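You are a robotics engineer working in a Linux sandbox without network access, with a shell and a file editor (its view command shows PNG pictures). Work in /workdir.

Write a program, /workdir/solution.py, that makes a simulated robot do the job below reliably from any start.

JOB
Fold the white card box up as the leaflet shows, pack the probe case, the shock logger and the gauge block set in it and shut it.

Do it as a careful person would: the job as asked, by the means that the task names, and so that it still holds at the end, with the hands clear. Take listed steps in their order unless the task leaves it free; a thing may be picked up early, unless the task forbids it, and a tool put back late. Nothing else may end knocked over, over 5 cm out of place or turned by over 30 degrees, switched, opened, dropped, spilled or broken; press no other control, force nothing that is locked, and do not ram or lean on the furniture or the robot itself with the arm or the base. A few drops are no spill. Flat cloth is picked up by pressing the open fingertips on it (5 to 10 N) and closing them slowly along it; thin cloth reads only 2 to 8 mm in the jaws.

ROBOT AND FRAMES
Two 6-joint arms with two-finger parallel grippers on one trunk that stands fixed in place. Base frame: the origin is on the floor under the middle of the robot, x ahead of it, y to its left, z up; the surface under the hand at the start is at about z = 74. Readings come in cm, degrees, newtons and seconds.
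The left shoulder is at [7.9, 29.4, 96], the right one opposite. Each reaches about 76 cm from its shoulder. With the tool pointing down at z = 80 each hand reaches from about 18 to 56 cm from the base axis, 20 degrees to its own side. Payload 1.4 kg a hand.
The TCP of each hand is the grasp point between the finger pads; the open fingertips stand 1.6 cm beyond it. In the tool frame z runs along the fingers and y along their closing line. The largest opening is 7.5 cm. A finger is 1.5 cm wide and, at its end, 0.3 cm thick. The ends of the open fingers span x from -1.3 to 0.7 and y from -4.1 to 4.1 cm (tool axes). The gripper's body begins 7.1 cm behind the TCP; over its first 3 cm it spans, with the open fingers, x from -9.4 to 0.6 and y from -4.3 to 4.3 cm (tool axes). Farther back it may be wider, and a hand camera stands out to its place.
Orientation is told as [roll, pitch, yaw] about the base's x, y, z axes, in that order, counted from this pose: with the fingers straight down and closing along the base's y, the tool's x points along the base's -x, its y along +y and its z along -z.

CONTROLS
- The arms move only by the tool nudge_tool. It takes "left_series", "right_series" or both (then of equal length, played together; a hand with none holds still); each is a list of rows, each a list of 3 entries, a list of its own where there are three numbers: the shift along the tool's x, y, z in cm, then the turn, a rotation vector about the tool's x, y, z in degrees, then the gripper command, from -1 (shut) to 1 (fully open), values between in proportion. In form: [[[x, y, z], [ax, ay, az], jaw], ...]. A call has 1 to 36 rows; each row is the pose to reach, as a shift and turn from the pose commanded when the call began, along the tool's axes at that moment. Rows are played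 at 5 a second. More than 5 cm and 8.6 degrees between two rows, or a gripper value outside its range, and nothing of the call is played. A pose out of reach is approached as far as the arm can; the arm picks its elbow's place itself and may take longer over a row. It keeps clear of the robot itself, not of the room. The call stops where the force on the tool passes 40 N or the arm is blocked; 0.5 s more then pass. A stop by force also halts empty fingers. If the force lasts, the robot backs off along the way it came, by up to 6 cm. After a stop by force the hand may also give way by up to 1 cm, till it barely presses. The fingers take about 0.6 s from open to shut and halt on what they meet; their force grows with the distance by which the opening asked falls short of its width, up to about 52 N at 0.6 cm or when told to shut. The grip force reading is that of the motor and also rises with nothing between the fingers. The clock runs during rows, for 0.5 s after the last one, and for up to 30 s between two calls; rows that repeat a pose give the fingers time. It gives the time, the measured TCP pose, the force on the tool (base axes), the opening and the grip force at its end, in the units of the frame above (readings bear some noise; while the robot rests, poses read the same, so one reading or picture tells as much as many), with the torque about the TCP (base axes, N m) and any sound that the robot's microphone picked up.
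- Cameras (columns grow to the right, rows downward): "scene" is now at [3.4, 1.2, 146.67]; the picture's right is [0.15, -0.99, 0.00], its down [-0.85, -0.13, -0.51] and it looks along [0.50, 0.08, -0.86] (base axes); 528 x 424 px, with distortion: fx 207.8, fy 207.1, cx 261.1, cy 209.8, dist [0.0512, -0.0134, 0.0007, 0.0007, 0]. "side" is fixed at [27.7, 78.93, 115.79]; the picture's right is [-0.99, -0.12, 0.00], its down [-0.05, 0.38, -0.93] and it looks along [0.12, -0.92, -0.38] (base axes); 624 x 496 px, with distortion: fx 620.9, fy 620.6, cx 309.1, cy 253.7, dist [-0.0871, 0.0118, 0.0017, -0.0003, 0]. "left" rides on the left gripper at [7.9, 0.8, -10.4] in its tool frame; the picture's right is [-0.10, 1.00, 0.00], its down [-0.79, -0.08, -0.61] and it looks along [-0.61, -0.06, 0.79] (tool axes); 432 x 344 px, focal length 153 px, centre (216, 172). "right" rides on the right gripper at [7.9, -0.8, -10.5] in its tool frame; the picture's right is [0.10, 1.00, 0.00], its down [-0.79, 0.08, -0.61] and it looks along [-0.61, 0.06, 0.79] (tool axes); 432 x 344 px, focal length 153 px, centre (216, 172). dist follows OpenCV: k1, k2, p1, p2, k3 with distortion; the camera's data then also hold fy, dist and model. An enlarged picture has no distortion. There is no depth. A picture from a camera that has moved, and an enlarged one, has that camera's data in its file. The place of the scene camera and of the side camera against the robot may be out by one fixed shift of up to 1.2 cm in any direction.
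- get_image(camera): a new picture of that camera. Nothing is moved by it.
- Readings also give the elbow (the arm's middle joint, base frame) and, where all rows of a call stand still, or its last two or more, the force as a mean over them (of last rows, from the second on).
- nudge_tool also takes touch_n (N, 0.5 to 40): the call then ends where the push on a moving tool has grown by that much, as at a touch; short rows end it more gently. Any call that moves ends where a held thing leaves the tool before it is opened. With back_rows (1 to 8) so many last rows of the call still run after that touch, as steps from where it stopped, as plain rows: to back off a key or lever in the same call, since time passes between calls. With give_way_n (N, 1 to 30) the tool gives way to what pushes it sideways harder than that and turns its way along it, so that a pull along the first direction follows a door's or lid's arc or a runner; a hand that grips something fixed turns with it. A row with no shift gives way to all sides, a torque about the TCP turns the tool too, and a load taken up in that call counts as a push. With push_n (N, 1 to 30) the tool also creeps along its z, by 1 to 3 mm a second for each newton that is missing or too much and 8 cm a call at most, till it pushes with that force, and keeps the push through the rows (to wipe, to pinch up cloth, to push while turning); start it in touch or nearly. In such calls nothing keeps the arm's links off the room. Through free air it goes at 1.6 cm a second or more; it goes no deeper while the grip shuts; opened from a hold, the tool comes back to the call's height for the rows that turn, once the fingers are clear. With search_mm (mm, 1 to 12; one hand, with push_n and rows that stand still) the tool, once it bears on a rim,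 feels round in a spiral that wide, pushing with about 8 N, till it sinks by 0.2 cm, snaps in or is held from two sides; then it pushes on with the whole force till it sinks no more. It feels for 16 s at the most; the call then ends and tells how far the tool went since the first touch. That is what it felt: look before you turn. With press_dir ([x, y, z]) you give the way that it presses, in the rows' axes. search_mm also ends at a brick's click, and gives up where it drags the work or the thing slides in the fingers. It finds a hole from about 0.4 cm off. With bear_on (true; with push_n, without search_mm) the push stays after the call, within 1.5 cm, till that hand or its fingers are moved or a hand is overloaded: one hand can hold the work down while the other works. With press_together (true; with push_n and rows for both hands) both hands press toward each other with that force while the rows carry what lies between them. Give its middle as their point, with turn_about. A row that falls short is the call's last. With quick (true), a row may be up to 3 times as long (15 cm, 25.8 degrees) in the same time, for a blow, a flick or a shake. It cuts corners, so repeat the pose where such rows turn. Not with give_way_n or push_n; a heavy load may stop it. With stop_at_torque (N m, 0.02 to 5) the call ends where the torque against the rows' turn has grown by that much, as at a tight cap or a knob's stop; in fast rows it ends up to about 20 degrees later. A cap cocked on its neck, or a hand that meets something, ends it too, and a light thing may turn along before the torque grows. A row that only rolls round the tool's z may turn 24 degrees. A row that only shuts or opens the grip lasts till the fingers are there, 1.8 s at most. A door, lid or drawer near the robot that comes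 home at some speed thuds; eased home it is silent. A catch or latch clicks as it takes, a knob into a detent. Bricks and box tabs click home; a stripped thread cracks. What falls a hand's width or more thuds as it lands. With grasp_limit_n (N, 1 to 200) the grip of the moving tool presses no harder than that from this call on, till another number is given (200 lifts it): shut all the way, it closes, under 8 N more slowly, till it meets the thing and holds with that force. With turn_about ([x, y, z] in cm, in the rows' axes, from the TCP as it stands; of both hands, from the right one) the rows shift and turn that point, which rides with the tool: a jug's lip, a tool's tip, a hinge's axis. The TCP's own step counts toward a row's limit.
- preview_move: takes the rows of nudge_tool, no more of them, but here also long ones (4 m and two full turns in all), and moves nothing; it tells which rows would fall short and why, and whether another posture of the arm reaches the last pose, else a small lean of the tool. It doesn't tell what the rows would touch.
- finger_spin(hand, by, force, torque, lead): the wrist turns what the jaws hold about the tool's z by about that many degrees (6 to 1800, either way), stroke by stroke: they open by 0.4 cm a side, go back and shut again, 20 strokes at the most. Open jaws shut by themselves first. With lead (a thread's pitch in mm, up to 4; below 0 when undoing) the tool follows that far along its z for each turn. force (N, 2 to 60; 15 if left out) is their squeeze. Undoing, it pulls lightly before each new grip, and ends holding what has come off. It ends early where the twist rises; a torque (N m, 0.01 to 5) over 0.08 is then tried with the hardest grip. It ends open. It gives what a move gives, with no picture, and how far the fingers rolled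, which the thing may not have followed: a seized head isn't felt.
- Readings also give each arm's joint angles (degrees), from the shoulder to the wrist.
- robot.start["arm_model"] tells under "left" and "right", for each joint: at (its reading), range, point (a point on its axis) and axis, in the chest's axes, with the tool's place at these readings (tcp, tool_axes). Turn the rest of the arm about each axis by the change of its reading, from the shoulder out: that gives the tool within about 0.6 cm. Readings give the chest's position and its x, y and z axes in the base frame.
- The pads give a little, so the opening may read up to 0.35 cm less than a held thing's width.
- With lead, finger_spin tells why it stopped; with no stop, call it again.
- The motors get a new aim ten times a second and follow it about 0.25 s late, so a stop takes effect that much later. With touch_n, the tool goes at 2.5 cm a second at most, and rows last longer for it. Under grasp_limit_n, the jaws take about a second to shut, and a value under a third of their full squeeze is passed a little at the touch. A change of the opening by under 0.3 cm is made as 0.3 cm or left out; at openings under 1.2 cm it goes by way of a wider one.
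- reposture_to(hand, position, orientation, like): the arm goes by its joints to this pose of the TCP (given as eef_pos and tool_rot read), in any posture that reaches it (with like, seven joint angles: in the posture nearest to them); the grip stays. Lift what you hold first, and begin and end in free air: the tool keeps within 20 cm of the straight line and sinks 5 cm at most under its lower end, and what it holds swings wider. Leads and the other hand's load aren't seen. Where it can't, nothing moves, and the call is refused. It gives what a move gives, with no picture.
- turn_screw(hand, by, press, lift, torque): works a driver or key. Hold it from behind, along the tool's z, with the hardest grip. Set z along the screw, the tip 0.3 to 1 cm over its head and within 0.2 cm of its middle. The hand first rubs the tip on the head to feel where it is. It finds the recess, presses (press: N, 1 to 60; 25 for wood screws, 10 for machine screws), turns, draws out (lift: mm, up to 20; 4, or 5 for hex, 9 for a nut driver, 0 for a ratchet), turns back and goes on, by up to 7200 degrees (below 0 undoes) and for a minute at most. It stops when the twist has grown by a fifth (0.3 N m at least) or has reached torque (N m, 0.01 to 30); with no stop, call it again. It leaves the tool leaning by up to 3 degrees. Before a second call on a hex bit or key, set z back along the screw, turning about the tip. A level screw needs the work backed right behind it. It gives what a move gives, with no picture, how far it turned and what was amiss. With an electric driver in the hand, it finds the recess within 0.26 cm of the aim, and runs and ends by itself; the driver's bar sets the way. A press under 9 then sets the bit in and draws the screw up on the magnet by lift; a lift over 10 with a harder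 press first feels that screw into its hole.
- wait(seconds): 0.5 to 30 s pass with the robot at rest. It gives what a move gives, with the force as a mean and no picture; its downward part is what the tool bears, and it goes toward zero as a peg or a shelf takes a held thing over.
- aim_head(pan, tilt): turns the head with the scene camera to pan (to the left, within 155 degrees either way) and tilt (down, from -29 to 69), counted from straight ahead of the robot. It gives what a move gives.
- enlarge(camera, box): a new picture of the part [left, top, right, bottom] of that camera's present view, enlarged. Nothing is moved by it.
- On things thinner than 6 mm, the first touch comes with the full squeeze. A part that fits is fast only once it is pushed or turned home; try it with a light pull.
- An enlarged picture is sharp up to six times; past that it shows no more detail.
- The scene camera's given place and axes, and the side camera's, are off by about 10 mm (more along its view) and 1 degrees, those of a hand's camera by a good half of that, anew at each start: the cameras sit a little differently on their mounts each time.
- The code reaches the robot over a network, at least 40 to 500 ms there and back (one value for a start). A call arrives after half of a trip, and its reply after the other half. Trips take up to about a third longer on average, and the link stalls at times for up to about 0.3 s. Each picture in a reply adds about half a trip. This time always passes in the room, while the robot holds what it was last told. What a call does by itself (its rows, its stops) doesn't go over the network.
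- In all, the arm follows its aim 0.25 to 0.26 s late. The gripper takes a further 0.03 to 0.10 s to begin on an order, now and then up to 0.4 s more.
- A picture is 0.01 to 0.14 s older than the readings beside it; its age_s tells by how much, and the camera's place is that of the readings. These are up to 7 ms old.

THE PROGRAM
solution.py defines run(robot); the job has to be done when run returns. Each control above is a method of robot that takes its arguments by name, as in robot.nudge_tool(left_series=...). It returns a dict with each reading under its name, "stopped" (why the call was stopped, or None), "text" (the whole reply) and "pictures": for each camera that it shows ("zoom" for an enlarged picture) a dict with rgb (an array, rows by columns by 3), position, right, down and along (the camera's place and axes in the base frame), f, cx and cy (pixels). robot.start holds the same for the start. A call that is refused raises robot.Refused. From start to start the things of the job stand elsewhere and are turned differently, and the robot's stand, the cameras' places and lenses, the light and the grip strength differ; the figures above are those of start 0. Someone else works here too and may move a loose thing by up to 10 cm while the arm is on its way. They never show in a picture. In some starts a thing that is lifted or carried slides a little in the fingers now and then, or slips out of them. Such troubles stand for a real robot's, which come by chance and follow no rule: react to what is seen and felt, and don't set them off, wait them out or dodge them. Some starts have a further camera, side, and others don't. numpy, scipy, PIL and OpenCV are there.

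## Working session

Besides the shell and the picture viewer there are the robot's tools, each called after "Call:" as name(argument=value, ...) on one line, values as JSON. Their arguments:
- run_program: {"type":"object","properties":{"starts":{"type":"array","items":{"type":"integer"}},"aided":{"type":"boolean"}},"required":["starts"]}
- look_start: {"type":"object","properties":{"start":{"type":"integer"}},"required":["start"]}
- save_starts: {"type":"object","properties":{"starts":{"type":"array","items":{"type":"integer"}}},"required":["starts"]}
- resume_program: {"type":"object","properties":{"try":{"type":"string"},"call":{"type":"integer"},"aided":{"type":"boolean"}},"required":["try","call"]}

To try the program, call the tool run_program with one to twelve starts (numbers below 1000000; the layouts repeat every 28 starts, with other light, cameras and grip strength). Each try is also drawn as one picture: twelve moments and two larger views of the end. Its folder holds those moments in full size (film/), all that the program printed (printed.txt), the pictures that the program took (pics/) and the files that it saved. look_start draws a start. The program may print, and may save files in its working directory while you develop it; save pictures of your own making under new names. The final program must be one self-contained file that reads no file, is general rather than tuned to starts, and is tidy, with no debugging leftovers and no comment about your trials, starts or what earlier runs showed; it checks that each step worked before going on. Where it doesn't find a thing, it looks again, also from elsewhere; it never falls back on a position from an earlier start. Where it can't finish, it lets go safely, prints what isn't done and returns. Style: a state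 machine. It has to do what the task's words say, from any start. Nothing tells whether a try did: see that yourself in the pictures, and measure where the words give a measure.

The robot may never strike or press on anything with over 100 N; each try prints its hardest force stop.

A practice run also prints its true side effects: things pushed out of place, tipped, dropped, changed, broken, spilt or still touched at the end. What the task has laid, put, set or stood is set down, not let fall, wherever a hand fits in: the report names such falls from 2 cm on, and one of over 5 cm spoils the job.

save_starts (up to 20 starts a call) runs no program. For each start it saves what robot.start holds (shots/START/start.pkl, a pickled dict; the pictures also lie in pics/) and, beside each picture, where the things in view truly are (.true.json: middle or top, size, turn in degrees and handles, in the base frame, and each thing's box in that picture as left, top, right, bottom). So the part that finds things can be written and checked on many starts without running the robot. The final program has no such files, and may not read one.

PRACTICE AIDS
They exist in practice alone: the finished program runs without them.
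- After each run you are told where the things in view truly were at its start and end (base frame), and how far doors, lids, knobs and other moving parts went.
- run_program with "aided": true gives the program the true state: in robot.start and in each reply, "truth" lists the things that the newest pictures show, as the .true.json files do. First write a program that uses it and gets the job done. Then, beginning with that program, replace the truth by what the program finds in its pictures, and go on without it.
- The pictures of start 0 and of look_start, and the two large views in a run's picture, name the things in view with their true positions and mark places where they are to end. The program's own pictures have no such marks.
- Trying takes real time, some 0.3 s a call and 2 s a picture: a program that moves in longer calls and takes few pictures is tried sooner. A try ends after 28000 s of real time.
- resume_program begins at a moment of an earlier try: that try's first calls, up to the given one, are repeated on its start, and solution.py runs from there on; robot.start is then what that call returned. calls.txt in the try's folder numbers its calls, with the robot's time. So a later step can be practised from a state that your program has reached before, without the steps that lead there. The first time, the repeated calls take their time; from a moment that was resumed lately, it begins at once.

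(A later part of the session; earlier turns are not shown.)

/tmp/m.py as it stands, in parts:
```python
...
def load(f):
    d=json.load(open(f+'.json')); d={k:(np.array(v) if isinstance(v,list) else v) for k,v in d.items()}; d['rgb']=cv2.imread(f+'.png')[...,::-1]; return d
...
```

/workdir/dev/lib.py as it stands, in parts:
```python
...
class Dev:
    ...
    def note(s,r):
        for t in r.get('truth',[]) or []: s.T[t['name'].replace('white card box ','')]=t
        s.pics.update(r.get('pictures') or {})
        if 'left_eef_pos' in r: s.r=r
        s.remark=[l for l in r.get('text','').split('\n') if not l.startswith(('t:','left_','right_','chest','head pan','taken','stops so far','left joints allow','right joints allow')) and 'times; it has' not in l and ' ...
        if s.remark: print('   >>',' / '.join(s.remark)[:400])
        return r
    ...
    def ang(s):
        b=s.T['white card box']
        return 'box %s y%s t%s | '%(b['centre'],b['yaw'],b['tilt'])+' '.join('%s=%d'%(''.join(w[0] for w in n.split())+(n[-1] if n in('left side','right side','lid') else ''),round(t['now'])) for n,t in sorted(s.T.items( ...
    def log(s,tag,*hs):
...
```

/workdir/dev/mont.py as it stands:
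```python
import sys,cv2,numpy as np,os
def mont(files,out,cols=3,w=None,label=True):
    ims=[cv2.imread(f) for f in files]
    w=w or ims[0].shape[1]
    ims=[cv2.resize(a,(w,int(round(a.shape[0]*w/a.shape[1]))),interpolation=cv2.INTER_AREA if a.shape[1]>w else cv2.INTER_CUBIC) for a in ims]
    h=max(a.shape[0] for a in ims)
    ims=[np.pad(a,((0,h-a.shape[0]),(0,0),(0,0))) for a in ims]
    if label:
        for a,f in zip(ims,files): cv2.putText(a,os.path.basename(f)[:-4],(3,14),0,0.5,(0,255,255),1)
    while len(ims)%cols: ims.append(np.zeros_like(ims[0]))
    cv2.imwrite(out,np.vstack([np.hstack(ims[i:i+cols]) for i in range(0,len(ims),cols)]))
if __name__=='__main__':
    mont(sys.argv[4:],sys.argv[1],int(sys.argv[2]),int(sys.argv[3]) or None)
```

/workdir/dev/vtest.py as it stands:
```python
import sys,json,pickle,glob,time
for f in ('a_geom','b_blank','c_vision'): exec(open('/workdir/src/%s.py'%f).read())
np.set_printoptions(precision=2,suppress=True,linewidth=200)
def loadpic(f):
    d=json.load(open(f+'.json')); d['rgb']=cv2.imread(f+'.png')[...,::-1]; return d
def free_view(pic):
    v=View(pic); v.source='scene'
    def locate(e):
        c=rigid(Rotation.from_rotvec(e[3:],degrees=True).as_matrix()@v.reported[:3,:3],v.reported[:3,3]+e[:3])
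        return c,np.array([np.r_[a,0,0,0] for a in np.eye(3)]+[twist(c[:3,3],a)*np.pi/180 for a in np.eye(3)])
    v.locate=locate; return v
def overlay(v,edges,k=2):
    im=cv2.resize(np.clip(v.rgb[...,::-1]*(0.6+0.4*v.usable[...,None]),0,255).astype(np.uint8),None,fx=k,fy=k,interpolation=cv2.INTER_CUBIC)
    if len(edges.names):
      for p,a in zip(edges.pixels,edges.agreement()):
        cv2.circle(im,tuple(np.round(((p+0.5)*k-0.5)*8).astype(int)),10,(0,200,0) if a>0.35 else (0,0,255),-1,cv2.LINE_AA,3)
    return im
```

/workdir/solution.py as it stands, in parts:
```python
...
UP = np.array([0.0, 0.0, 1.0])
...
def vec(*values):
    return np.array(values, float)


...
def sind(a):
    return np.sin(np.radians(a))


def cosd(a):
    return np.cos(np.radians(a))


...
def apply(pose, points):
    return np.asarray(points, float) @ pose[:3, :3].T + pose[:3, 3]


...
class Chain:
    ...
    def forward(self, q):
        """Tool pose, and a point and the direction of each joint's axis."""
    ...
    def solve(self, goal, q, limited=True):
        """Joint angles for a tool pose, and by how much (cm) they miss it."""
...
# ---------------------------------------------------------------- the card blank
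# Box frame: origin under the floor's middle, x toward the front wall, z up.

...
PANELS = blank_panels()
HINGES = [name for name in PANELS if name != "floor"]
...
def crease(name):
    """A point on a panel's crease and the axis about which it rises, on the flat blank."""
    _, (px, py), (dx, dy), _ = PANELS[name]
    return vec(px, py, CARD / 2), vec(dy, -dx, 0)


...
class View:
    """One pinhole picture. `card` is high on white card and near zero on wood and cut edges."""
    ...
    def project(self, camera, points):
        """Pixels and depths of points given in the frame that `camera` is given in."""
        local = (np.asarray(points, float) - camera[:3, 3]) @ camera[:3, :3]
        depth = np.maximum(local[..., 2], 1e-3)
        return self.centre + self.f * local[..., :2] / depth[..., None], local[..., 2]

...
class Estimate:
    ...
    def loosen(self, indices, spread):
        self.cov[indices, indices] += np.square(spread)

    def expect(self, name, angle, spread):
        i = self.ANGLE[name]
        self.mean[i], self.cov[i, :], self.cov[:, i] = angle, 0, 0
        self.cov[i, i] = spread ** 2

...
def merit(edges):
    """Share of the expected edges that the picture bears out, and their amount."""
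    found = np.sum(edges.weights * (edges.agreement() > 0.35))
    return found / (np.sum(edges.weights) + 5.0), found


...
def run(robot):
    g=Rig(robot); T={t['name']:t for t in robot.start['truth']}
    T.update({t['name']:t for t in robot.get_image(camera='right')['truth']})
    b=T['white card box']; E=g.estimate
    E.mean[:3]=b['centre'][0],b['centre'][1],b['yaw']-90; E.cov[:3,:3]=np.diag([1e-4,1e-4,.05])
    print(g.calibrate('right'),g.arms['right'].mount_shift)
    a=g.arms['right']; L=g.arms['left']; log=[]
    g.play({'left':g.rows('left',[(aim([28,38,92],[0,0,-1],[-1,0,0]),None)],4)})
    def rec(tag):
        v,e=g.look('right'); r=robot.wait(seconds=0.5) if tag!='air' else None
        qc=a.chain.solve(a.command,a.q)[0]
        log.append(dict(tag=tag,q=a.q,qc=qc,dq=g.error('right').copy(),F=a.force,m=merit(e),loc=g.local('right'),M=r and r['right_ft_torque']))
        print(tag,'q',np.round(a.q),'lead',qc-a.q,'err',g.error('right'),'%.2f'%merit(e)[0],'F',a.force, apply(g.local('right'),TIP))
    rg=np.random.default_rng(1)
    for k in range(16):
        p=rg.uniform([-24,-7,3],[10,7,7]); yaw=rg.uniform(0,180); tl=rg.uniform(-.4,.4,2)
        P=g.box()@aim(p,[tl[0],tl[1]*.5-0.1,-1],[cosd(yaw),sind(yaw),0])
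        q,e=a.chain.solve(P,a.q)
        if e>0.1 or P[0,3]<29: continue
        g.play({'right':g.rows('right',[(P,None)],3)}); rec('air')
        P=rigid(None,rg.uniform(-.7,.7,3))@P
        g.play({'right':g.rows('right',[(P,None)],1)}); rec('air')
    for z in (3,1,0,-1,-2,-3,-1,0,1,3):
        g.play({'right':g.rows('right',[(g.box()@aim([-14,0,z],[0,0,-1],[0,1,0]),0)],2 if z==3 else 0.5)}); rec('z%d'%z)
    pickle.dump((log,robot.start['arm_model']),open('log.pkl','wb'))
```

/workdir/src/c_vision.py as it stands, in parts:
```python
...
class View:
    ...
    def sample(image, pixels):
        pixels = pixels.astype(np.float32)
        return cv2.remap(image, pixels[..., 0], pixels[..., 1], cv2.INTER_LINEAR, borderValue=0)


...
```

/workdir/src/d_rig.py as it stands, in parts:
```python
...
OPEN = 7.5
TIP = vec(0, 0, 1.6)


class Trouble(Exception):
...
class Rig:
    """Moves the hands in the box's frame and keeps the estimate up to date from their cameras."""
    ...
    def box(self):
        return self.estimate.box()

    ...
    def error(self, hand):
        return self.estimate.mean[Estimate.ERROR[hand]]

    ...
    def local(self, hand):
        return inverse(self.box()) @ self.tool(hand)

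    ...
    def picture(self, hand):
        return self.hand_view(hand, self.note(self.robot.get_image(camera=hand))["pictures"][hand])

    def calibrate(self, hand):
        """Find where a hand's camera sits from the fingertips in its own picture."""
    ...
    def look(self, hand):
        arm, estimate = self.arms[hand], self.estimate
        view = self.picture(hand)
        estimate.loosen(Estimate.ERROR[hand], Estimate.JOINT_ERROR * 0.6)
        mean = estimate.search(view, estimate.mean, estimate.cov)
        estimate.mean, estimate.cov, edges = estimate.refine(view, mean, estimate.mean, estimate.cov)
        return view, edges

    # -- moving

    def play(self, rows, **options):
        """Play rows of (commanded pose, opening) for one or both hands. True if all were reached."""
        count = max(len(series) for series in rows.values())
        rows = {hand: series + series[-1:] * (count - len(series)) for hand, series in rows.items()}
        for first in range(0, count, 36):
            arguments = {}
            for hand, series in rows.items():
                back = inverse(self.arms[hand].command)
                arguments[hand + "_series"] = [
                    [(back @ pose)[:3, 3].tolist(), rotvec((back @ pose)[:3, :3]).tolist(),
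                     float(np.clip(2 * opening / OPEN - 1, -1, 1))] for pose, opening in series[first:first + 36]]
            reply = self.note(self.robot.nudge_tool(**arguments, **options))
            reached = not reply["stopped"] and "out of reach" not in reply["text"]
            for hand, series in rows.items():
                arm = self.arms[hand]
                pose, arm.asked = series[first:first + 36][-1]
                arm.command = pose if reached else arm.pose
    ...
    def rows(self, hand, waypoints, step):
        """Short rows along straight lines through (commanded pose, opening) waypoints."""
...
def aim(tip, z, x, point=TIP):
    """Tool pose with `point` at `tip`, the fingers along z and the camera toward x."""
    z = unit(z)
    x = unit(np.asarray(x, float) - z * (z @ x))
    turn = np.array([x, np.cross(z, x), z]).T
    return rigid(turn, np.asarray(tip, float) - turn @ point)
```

```bash
cd /workdir; python3 - <<'E'
s=open('src/d_rig.py').read()
s=s.replace('''TIP = vec(0, 0, 1.6)
''','''TIP = vec(0, 0, 1.6)
GIVE = vec(0.75, 0.75, 0.72, 4.0, 4.0, 4.0)  # degrees that each soft joint yields to 1 N m
''')
s=s.replace('''    # -- moving
''','''    # -- moving

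    def order(self, hand, pose, force=None, point=TIP):
        """The pose to command for a true pose (base frame) at which `point` pushes with `force`."""
        arm = self.arms[hand]
        q = arm.chain.solve(pose, arm.q, limited=False)[0]
        _, points, axes = arm.chain.forward(q)
        if force is not None:
            q = q + GIVE * (np.cross(axes, apply(pose, point) - points) @ force) / 100
        return arm.chain.forward(q - self.error(hand) + arm.lead)[0]
''')
open('src/d_rig.py','w').write(s)
E
cat > dev/x.py <<'E'

# ---- experiment helpers
import pickle
np.set_printoptions(precision=2,suppress=True,linewidth=200)
LOG=open('log.txt','w')
def say(*a): print(*a,file=LOG); LOG.flush()
SHORT={'right side':'side+','left side':'side-','right front ear':'front ear+','left front ear':'front ear-','right back ear':'back ear+','left back ear':'back ear-','front wall':'front','wall top':'top','inner wall':'inner','back wall':'back','lid':'lid','lid flap':'flap','right lid wing':'wing+','left lid wing':'wing-'}
class Spy:
    def __init__(s,robot): s.rb=robot; s.start=robot.start; s.Refused=robot.Refused; s.T={}; s.t=0; s.see(robot.start); s.pics={}
    def see(s,r):
        for t in r.get('truth') or []:
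            n=t['name'].replace('white card box ',''); s.T[SHORT.get(n,n)]=t
        s.t=r.get('t',s.t)
    def __getattr__(s,n):
        def f(**k):
            r=getattr(s.rb,n)(**k); s.see(r); s.pics.update(r.get('pictures') or {})
            m=[l for l in r.get('text','').split('\n') if not l.startswith(('t:','left_','right_','chest','head pan','taken','stops so far','left joints allow','right joints allow','truth')) and 'times; it has' not in l and 'as much as was asked' not in l and l.strip()]
            if m: say('   >>',' / '.join(m)[:260])
            return r
        return f
    def ang(s):
        b=s.T['white card box']
        return 'box %s y%d t%d | '%(b['centre'][:2],b['yaw']%360-90,b['tilt'])+' '.join('%s=%d'%(n,round(t['now'])) for n,t in sorted(s.T.items()) if 'now' in t and abs(t['now'])>1.5)
def zoom(g,P,size=9,cam='side'):
    rb=g.robot
    if cam not in rb.pics: rb.get_image(camera=cam)
    v=View(rb.pics[cam]); c,d=v.project(v.reported,apply(g.box(),P)); w=size*v.f/d; H,W=v.light.shape
    rb.enlarge(camera=cam,box=[int(max(0,c[0]-w)),int(max(0,c[1]-w*.8)),int(min(W,c[0]+w)),int(min(H,c[1]+w*.8))])
def from_truth(g):
    T=g.robot.T; b=T['white card box']; E=g.estimate
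    E.mean[:3]=b['centre'][0],b['centre'][1],b['yaw']%360-90; E.cov[:3,:]=0; E.cov[:,:3]=0; E.cov[:3,:3]=np.diag([.01,.01,.2])
    for n in HINGES:
        if n in T: E.expect(n,T[n]['now'],0.5)
E
cat > /tmp/e.py <<'E'
def run(robot):
    rb=Spy(robot); g=Rig(rb); E=g.estimate; h='right'; a=g.arms[h]
    rb.get_image(camera='right'); from_truth(g); say(g.calibrate(h),a.mount_shift); g.look(h)
    g.play({'left':g.rows('left',[(aim([25,42,92],[0,0,-1],[-1,0,0]),None)],4)})
    def trial(name,along,width,v,Fs,N,phis,gapo=0.4,share=0.25):
        pt,_=crease(name); u=vec(*PANELS[name][2],0); v=np.array(v,float); o=pt*[1,1,0]+along*np.abs(v)
        s=np.sign(aim([0,0,0],-UP,v)[:3,1]@u)
        def P(dd,z,phi,w): return aim(o-dd*u+UP*(z+0.2*sind(max(phi,0))),sind(phi)*u-cosd(phi)*UP,v,vec(0,-s*w/2,1.6))
        def C(dd,z,phi,w,N=0,share=0): return g.order(h,g.box()@P(dd,z,phi,w),-N*UP,vec(0,s*w*(share-.5),1.6))
        def tips():
            L=g.local(h); w=a.opening; return [((apply(L,vec(0,k*s*w/2,1.6))-o)@np.array([u,UP]).T) for k in (-1,1)]
        def st(tag,z=True):
            E.loosen(E.BOX,[.3,.3,1]); rb.get_image(camera=h)
            if name in rb.T: E.expect(name,rb.T[name]['now'],1)
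            _,e=g.look(h); i,oo=tips()
            if z: zoom(g,o+2*u+UP,5)
            say('%.0f %-7s'%(rb.t,tag),'in',i,'out',oo,'w %.2f g %.1f'%(a.opening,a.grip),'F',np.round(a.force),'m %.2f'%merit(e)[0],rb.ang())
        dd=7.5-width-gapo
        g.play({h:g.rows(h,[(C(dd,5,0,7.5),7.5),(C(dd,1,-2.3,7.5),7.5)],3)}); st('hover',False)
        g.play({h:g.rows(h,[(C(dd,.3,-2.3,7.5),7.5),(C(dd,.3,-2.3,7.5,N,share),7.5)],.5)}); st('press')
        dd=-tips()[0][0]
        g.play({h:g.rows(h,[(C(dd,.3,-2.3,7.2,N,share),0)]*5,.5)},grasp_limit_n=Fs); st('squeeze')
        for phi in phis:
            dd=-tips()[0][0]
            g.play({h:g.rows(h,[(C(dd,.3,phi,a.opening,N),0)],.5)}); st('roll%d'%phi)
        dd=-tips()[0][0]
        g.play({h:g.rows(h,[(C(dd,1.5,phi,7.5),7.5),(C(dd,6,0,7.5),7.5)],1.5)},grasp_limit_n=200); st('free',False)
    trial('side+',-2,4.9,[-1,0,0],10,18,(3,7,12,18,25,32))
    trial('side-',-2,4.9,[-1,0,0],16,24,(3,7,12,18,25,32))
E
cat src/[a-d]_*.py dev/x.py /tmp/e.py > solution.py
```

```text
(no output)
```

Call:
run_program(starts=[0], aided=true)

```text
start 0: the program ran to its end; ended at 79 s after 81 calls; force stops 0; side effects: none; picture: runs/027_start0/film.png
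truly, at the start (base frame, cm): white card box middle [39.1, -13.5, 74.1], turned 180.0 degrees; probe case middle [40.9, 23.1, 75.4], turned -91.0 degrees; white card box inside top [39.1, -13.7, 74.3], turned 180.0 degrees; shock logger middle [33.2, 22.9, 75.4], turned -84.0 degrees; gauge block set middle [48.6, 23.4, 75.3], turned -86.0 degrees; white card box right front ear middle [27.6, -2.6, 74.1], turned to -0.0 degrees (shut 90.0, open 0.0); white card box right side middle [27.5, -13.4, 74.1], turned to 0.0 degrees (shut 90.0, open 0.0); white card box front wall middle [39.2, -2.9, 74.1], turned to -0.0 degrees (shut 90.0, open 0.0); white card box wall top middle [39.2, -0.1, 74.1], turned to -0.0 degrees (shut 90.0, open 0.0); goods tray middle [40.9, 23.1, 74.5], turned -88.0 degrees; white card box inner wall middle [39.2, 2.7, 74.1], turned to 0.0 degrees (shut 90.0, open 0.0); white card box right back ear middle [27.4, -24.0, 74.1], turned to 0.0 degrees (shut 90.0, open 0.0); white card box back wall middle [39.0, -24.1, 74.1], turned to -0.0 degrees (shut 90.0, open 0.0); white card box left front ear middle [50.8, -2.8, 74.1], turned to -0.0 degrees (shut 90.0, open 0.0); white card box left side middle [50.7, -13.6, 74.1], turned to 0.0 degrees (shut 90.0, open 0.0); white card box right lid wing middle [28.3, -34.4, 74.1], turned to 0.0 degrees (shut 90.0, open 0.0)
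truly, at the end (base frame, cm): white card box middle [37.6, -13.4, 74.1], turned -179.0 degrees; probe case middle [40.9, 23.1, 75.4], turned -91.0 degrees; white card box inside top [37.6, -13.5, 74.3], turned -179.0 degrees; shock logger middle [33.2, 22.9, 75.4], turned -84.0 degrees; gauge block set middle [48.6, 23.4, 75.3], turned -86.0 degrees; white card box left side middle [49.2, -13.2, 74.5], turned to 8.2 degrees (shut 90.0, open 0.0); white card box left back ear middle [49.3, -23.8, 74.5], turned to 0.3 degrees (shut 90.0, open 0.0); white card box left front ear middle [49.0, -2.5, 74.5], turned to 0.1 degrees (shut 90.0, open 0.0); white card box back wall middle [37.7, -24.0, 74.2], turned to 0.0 degrees (shut 90.0, open 0.0); white card box front wall middle [37.5, -2.7, 74.2], turned to 0.2 degrees (shut 90.0, open 0.0); leaflet middle [70.3, -15.1, 87.3], turned -107.0 degrees; white card box wall top middle [37.4, 0.0, 74.2], turned to -0.1 degrees (shut 90.0, open 0.0); white card box left lid wing middle [48.4, -34.3, 74.2], turned to 0.1 degrees (shut 90.0, open 0.0); white card box inner wall middle [37.4, 2.8, 74.2], turned to -0.0 degrees (shut 90.0, open 0.0); white card box lid middle [37.8, -34.1, 74.2], turned to -0.0 degrees (shut 90.0, open 0.0); white card box right side middle [26.0, -13.5, 74.2], turned to 0.2 degrees (shut 90.0, open 0.0)
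truly, parts that move: white card box right front ear turns from 90 (shut) to 0 (open) degrees: -0 at the start, -0 to -0 on the way, -0 at the end; white card box right side turns from 90 (shut) to 0 (open) degrees: 0 at the start, 0 to 7.5 on the way, 0.2 at the end; white card box front wall turns from 90 (shut) to 0 (open) degrees: -0 at the start, -0 to 0.2 on the way, 0.2 at the end; white card box wall top turns from 90 (shut) to 0 (open) degrees: -0 at the start, -0.1 to -0 on the way, -0.1 at the end; white card box inner wall turns from 90 (shut) to 0 (open) degrees: 0 at the start, 0 to 0 on the way, -0 at the end; white card box right back ear turns from 90 (shut) to 0 (open) degrees: 0 at the start, 0 to 0.1 on the way, 0.1 at the end; white card box back wall turns from 90 (shut) to 0 (open) degrees: -0 at the start, -0 to 0.2 on the way, 0 at the end; white card box left front ear turns from 90 (shut) to 0 (open) degrees: -0 at the start, -0 to 0.2 on the way, 0.1 at the end
```

```bash
cd /workdir; cat > dev/ll.sh <<'E'
#!/bin/bash
R=$(ls -d /workdir/runs/* | tail -1); cut -c1-${1:-230} $R/log.txt | tail -${2:-60}
E
chmod +x dev/ll.sh; dev/ll.sh
```

```text
True [-0.37  0.   -0.16]
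7 hover   in [-2.41  1.4 ] out [5.08 1.02] w 7.50 g 0.0 F [0. 0. 1.] m 0.92 box [39.1, -13.5] y90 t0 | 
11 press   in [-2.15  0.41] out [5.34 0.11] w 7.50 g 0.0 F [-2. -1. 18.] m 0.91 box [39.1, -13.5] y90 t0 | 
14 squeeze in [-2.14  0.41] out [4.95 0.08] w 7.10 g 9.1 F [-2. -0. 19.] m 0.94 box [39.1, -13.5] y90 t0 | 
17 roll3   in [-2.15  0.36] out [4.95 0.64] w 7.10 g 7.9 F [-4.  1. 19.] m 0.93 box [39.1, -13.5] y90 t0 | side+=8
21 roll7   in [-2.05  0.39] out [4.21 1.12] w 6.30 g 0.0 F [ 1.  3. 17.] m 0.95 box [38.8, -13.4] y90 t0 | 
24 roll12  in [-1.72  0.39] out [-1.72  0.39] w 0.00 g 40.7 F [ 1. -0. 14.] m 0.93 box [37.8, -13.1] y90 t0 | 
29 roll18  in [-1.8   0.43] out [-1.8   0.43] w 0.00 g 40.2 F [-1. -2. 16.] m 0.92 box [37.8, -13.1] y90 t0 | 
32 roll25  in [-1.74  0.35] out [-1.74  0.35] w 0.00 g 40.4 F [ 0. -1. 17.] m 0.93 box [37.8, -13.1] y90 t0 | 
35 roll32  in [-1.78  0.36] out [-1.78  0.36] w 0.00 g 39.6 F [-0. -0. 16.] m 0.93 box [37.8, -13.1] y90 t0 | 
39 free    in [-1.81  5.85] out [5.69 5.88] w 7.50 g 0.0 F [ 4.  3. -1.] m 0.97 box [37.8, -13.2] y90 t0 | 
43 hover   in [-2.4   0.98] out [5.09 0.72] w 7.50 g 0.1 F [-6. -2.  2.] m 0.94 box [37.8, -13.2] y90 t0 | 
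49 press   in [-2.21  0.32] out [5.24 0.11] w 7.45 g 0.0 F [-5. -0. 23.] m 0.95 box [37.8, -13.2] y90 t0 | 
52 squeeze in [-2.03  0.29] out [4.67 0.08] w 6.70 g 13.9 F [ 0.  1. 23.] m 0.94 box [38.3, -13.1] y90 t0 | 
55 roll3   in [-2.14  0.3 ] out [4.5  0.61] w 6.65 g 12.2 F [ 3.  2. 23.] m 0.93 box [38.3, -13.1] y90 t0 | side-=6
58 roll7   in [-2.11  0.27] out [4.47 1.05] w 6.62 g 13.0 F [ 4.  2. 24.] m 0.94 box [38.3, -13.1] y90 t0 | side-=12
62 roll12  in [-2.05  0.3 ] out [4.37 1.63] w 6.55 g 12.8 F [ 1.  1. 24.] m 0.93 box [38.3, -13.1] y90 t0 | side-=19
65 roll18  in [-1.37  0.77] out [4.2  2.71] w 5.90 g 7.4 F [ 0.  0. 22.] m 0.88 box [38.1, -13.2] y90 t0 | side-=8
68 roll25  in [-0.99  0.36] out [-0.33  0.62] w 0.70 g 0.1 F [-6. -0. 28.] m 0.90 box [38.4, -13.2] y90 t0 | side-=8
72 roll32  in [-0.94  0.35] out [-0.94  0.35] w 0.00 g 0.1 F [-6.  1. 27.] m 0.91 box [38.4, -13.2] y90 t0 | side-=8
78 free    in [-1.11  5.9 ] out [6.39 5.79] w 7.50 g 0.1 F [-6. -2. -0.] m 0.96 box [37.6, -13.4] y91 t0 | side-=8
```

```bash
cd /workdir; R=runs/027_start0/pics; python3 dev/mont.py /tmp/a.png 3 560 $(ls $R/*zoom.png | sed -n '3,5p;11,13p;14,16p')
```

```text
(no output)
```

View /tmp/a.png

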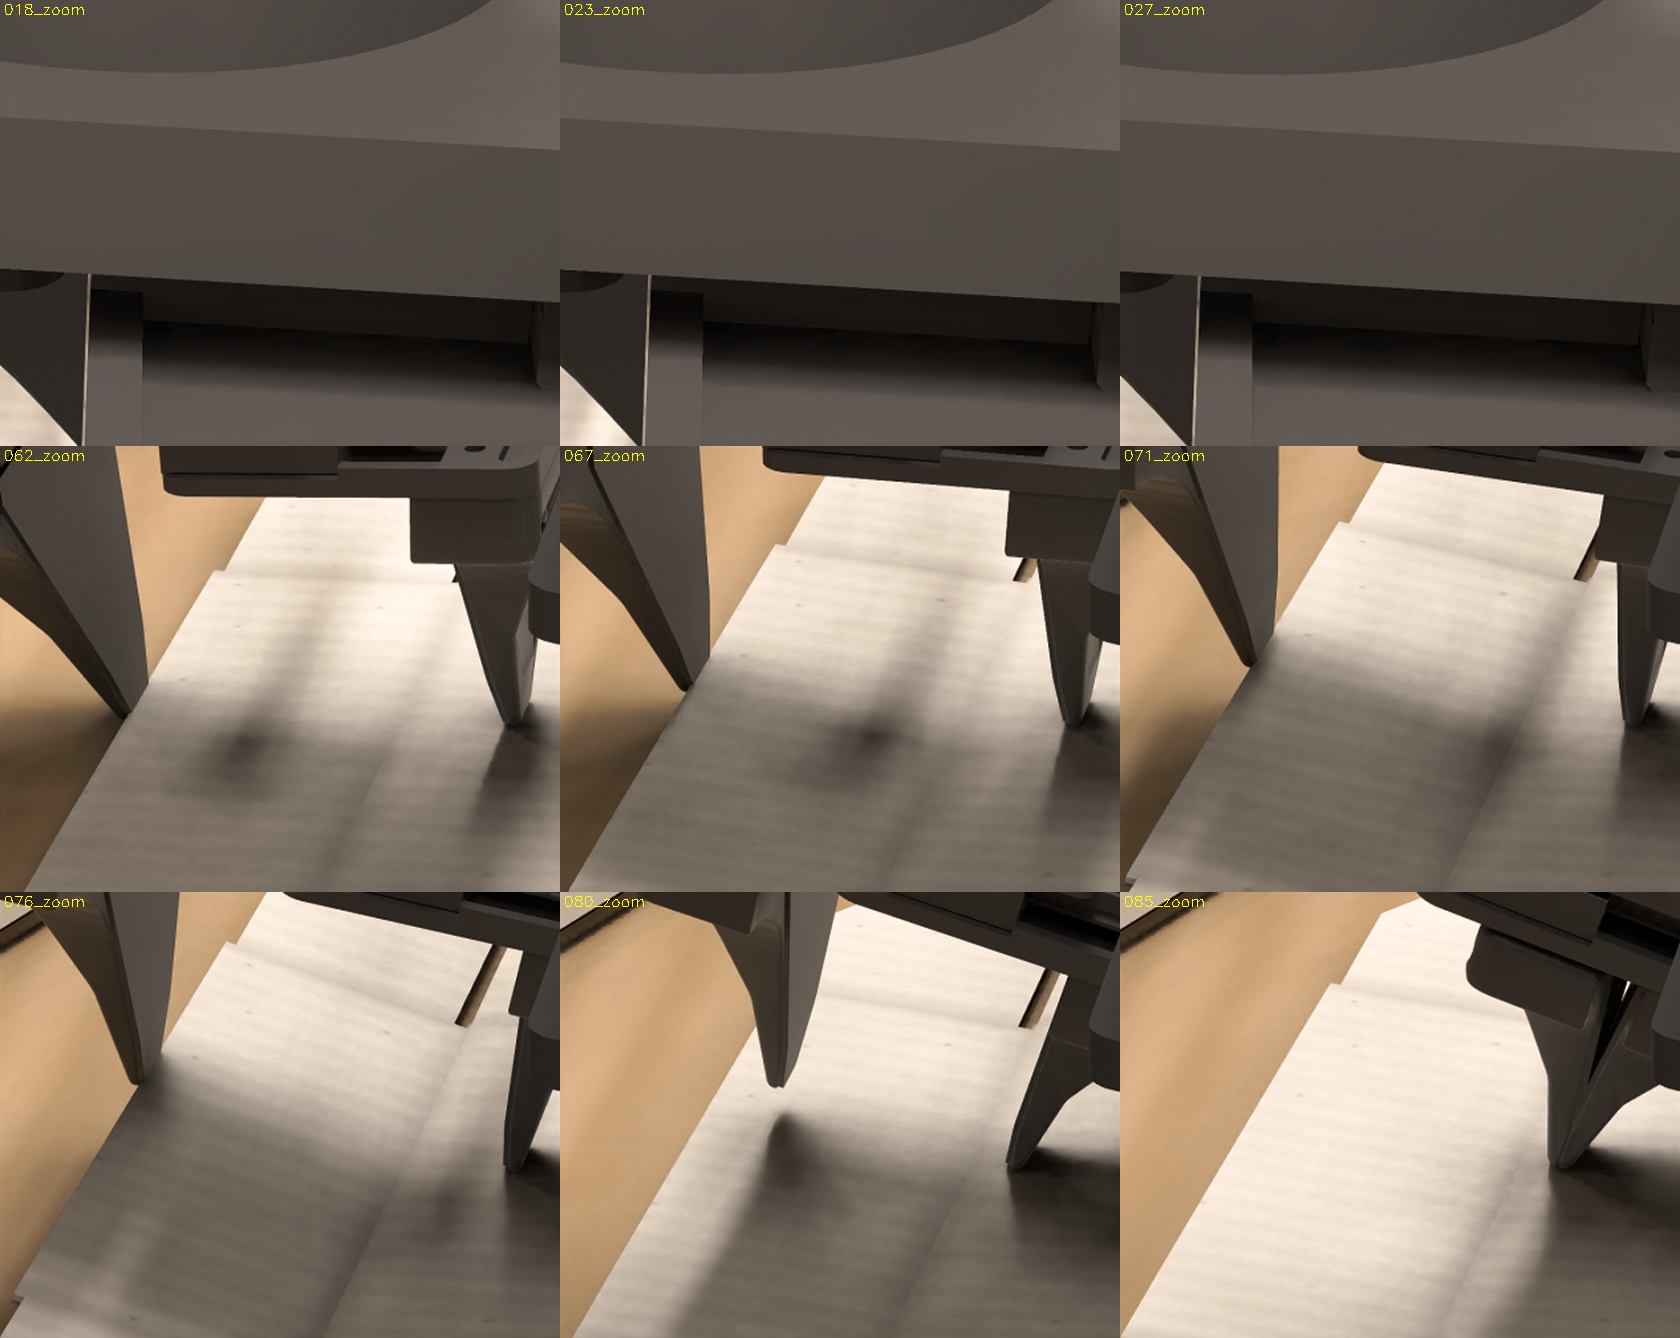

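```bash
cd /workdir
cat > /tmp/t.py <<'E'
exec(open('/workdir/dev/vtest.py').read())
ims=[]
for k in range(28):
    st=pickle.load(open('/workdir/shots/%d/start.pkl'%k,'rb'))
    s=2.6; Y,X=np.meshgrid(np.arange(45,-65,-1/s),np.arange(85,10,-1/s)); P=np.stack([X,Y,0*X+74],-1)
    L=[]
    for c in ('scene','right','left'):
        p=dict(st['pictures'][c])
        if 'dist' in p: p['rgb']=cv2.undistort(np.ascontiguousarray(p['rgb']),np.array([[p['f'],0,p['cx']],[0,p['fy'],p['cy']],[0,0,1]]),p['dist'])
        v=View(p); uv,d=v.project(v.reported,P); im=v.sample(v.rgb,uv)*(d>1)[...,None]; L.append(im/np.percentile(im,97)*235)
    L=np.array(L); sc=L[...,0]+L[...,0]-L[...,2]; 
    im=np.where((L[0].mean(-1)>90)[...,None],L[0],np.where((L[1].mean(-1)>90)[...,None],L[1],np.maximum(L[2],L[0])))
    im=np.clip(im[...,::-1],0,255).astype(np.uint8).copy()
    for x in (20,40,60): cv2.line(im,(0,int((85-x)*s)),(999,int((85-x)*s)),(255,0,0),1)
    for y in (0,-30): cv2.line(im,(int((45-y)*s),0),(int((45-y)*s),999),(255,0,0),1)
    cv2.putText(im,str(k),(2,14),0,0.5,(0,255,255),1); ims.append(im)
ims+=[0*ims[0]]*2
cv2.imwrite('/tmp/a.png',np.vstack([np.hstack(ims[i:i+6]) for i in range(0,30,6)]))
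E
python3 /tmp/t.py
```

```text
(no output)
```

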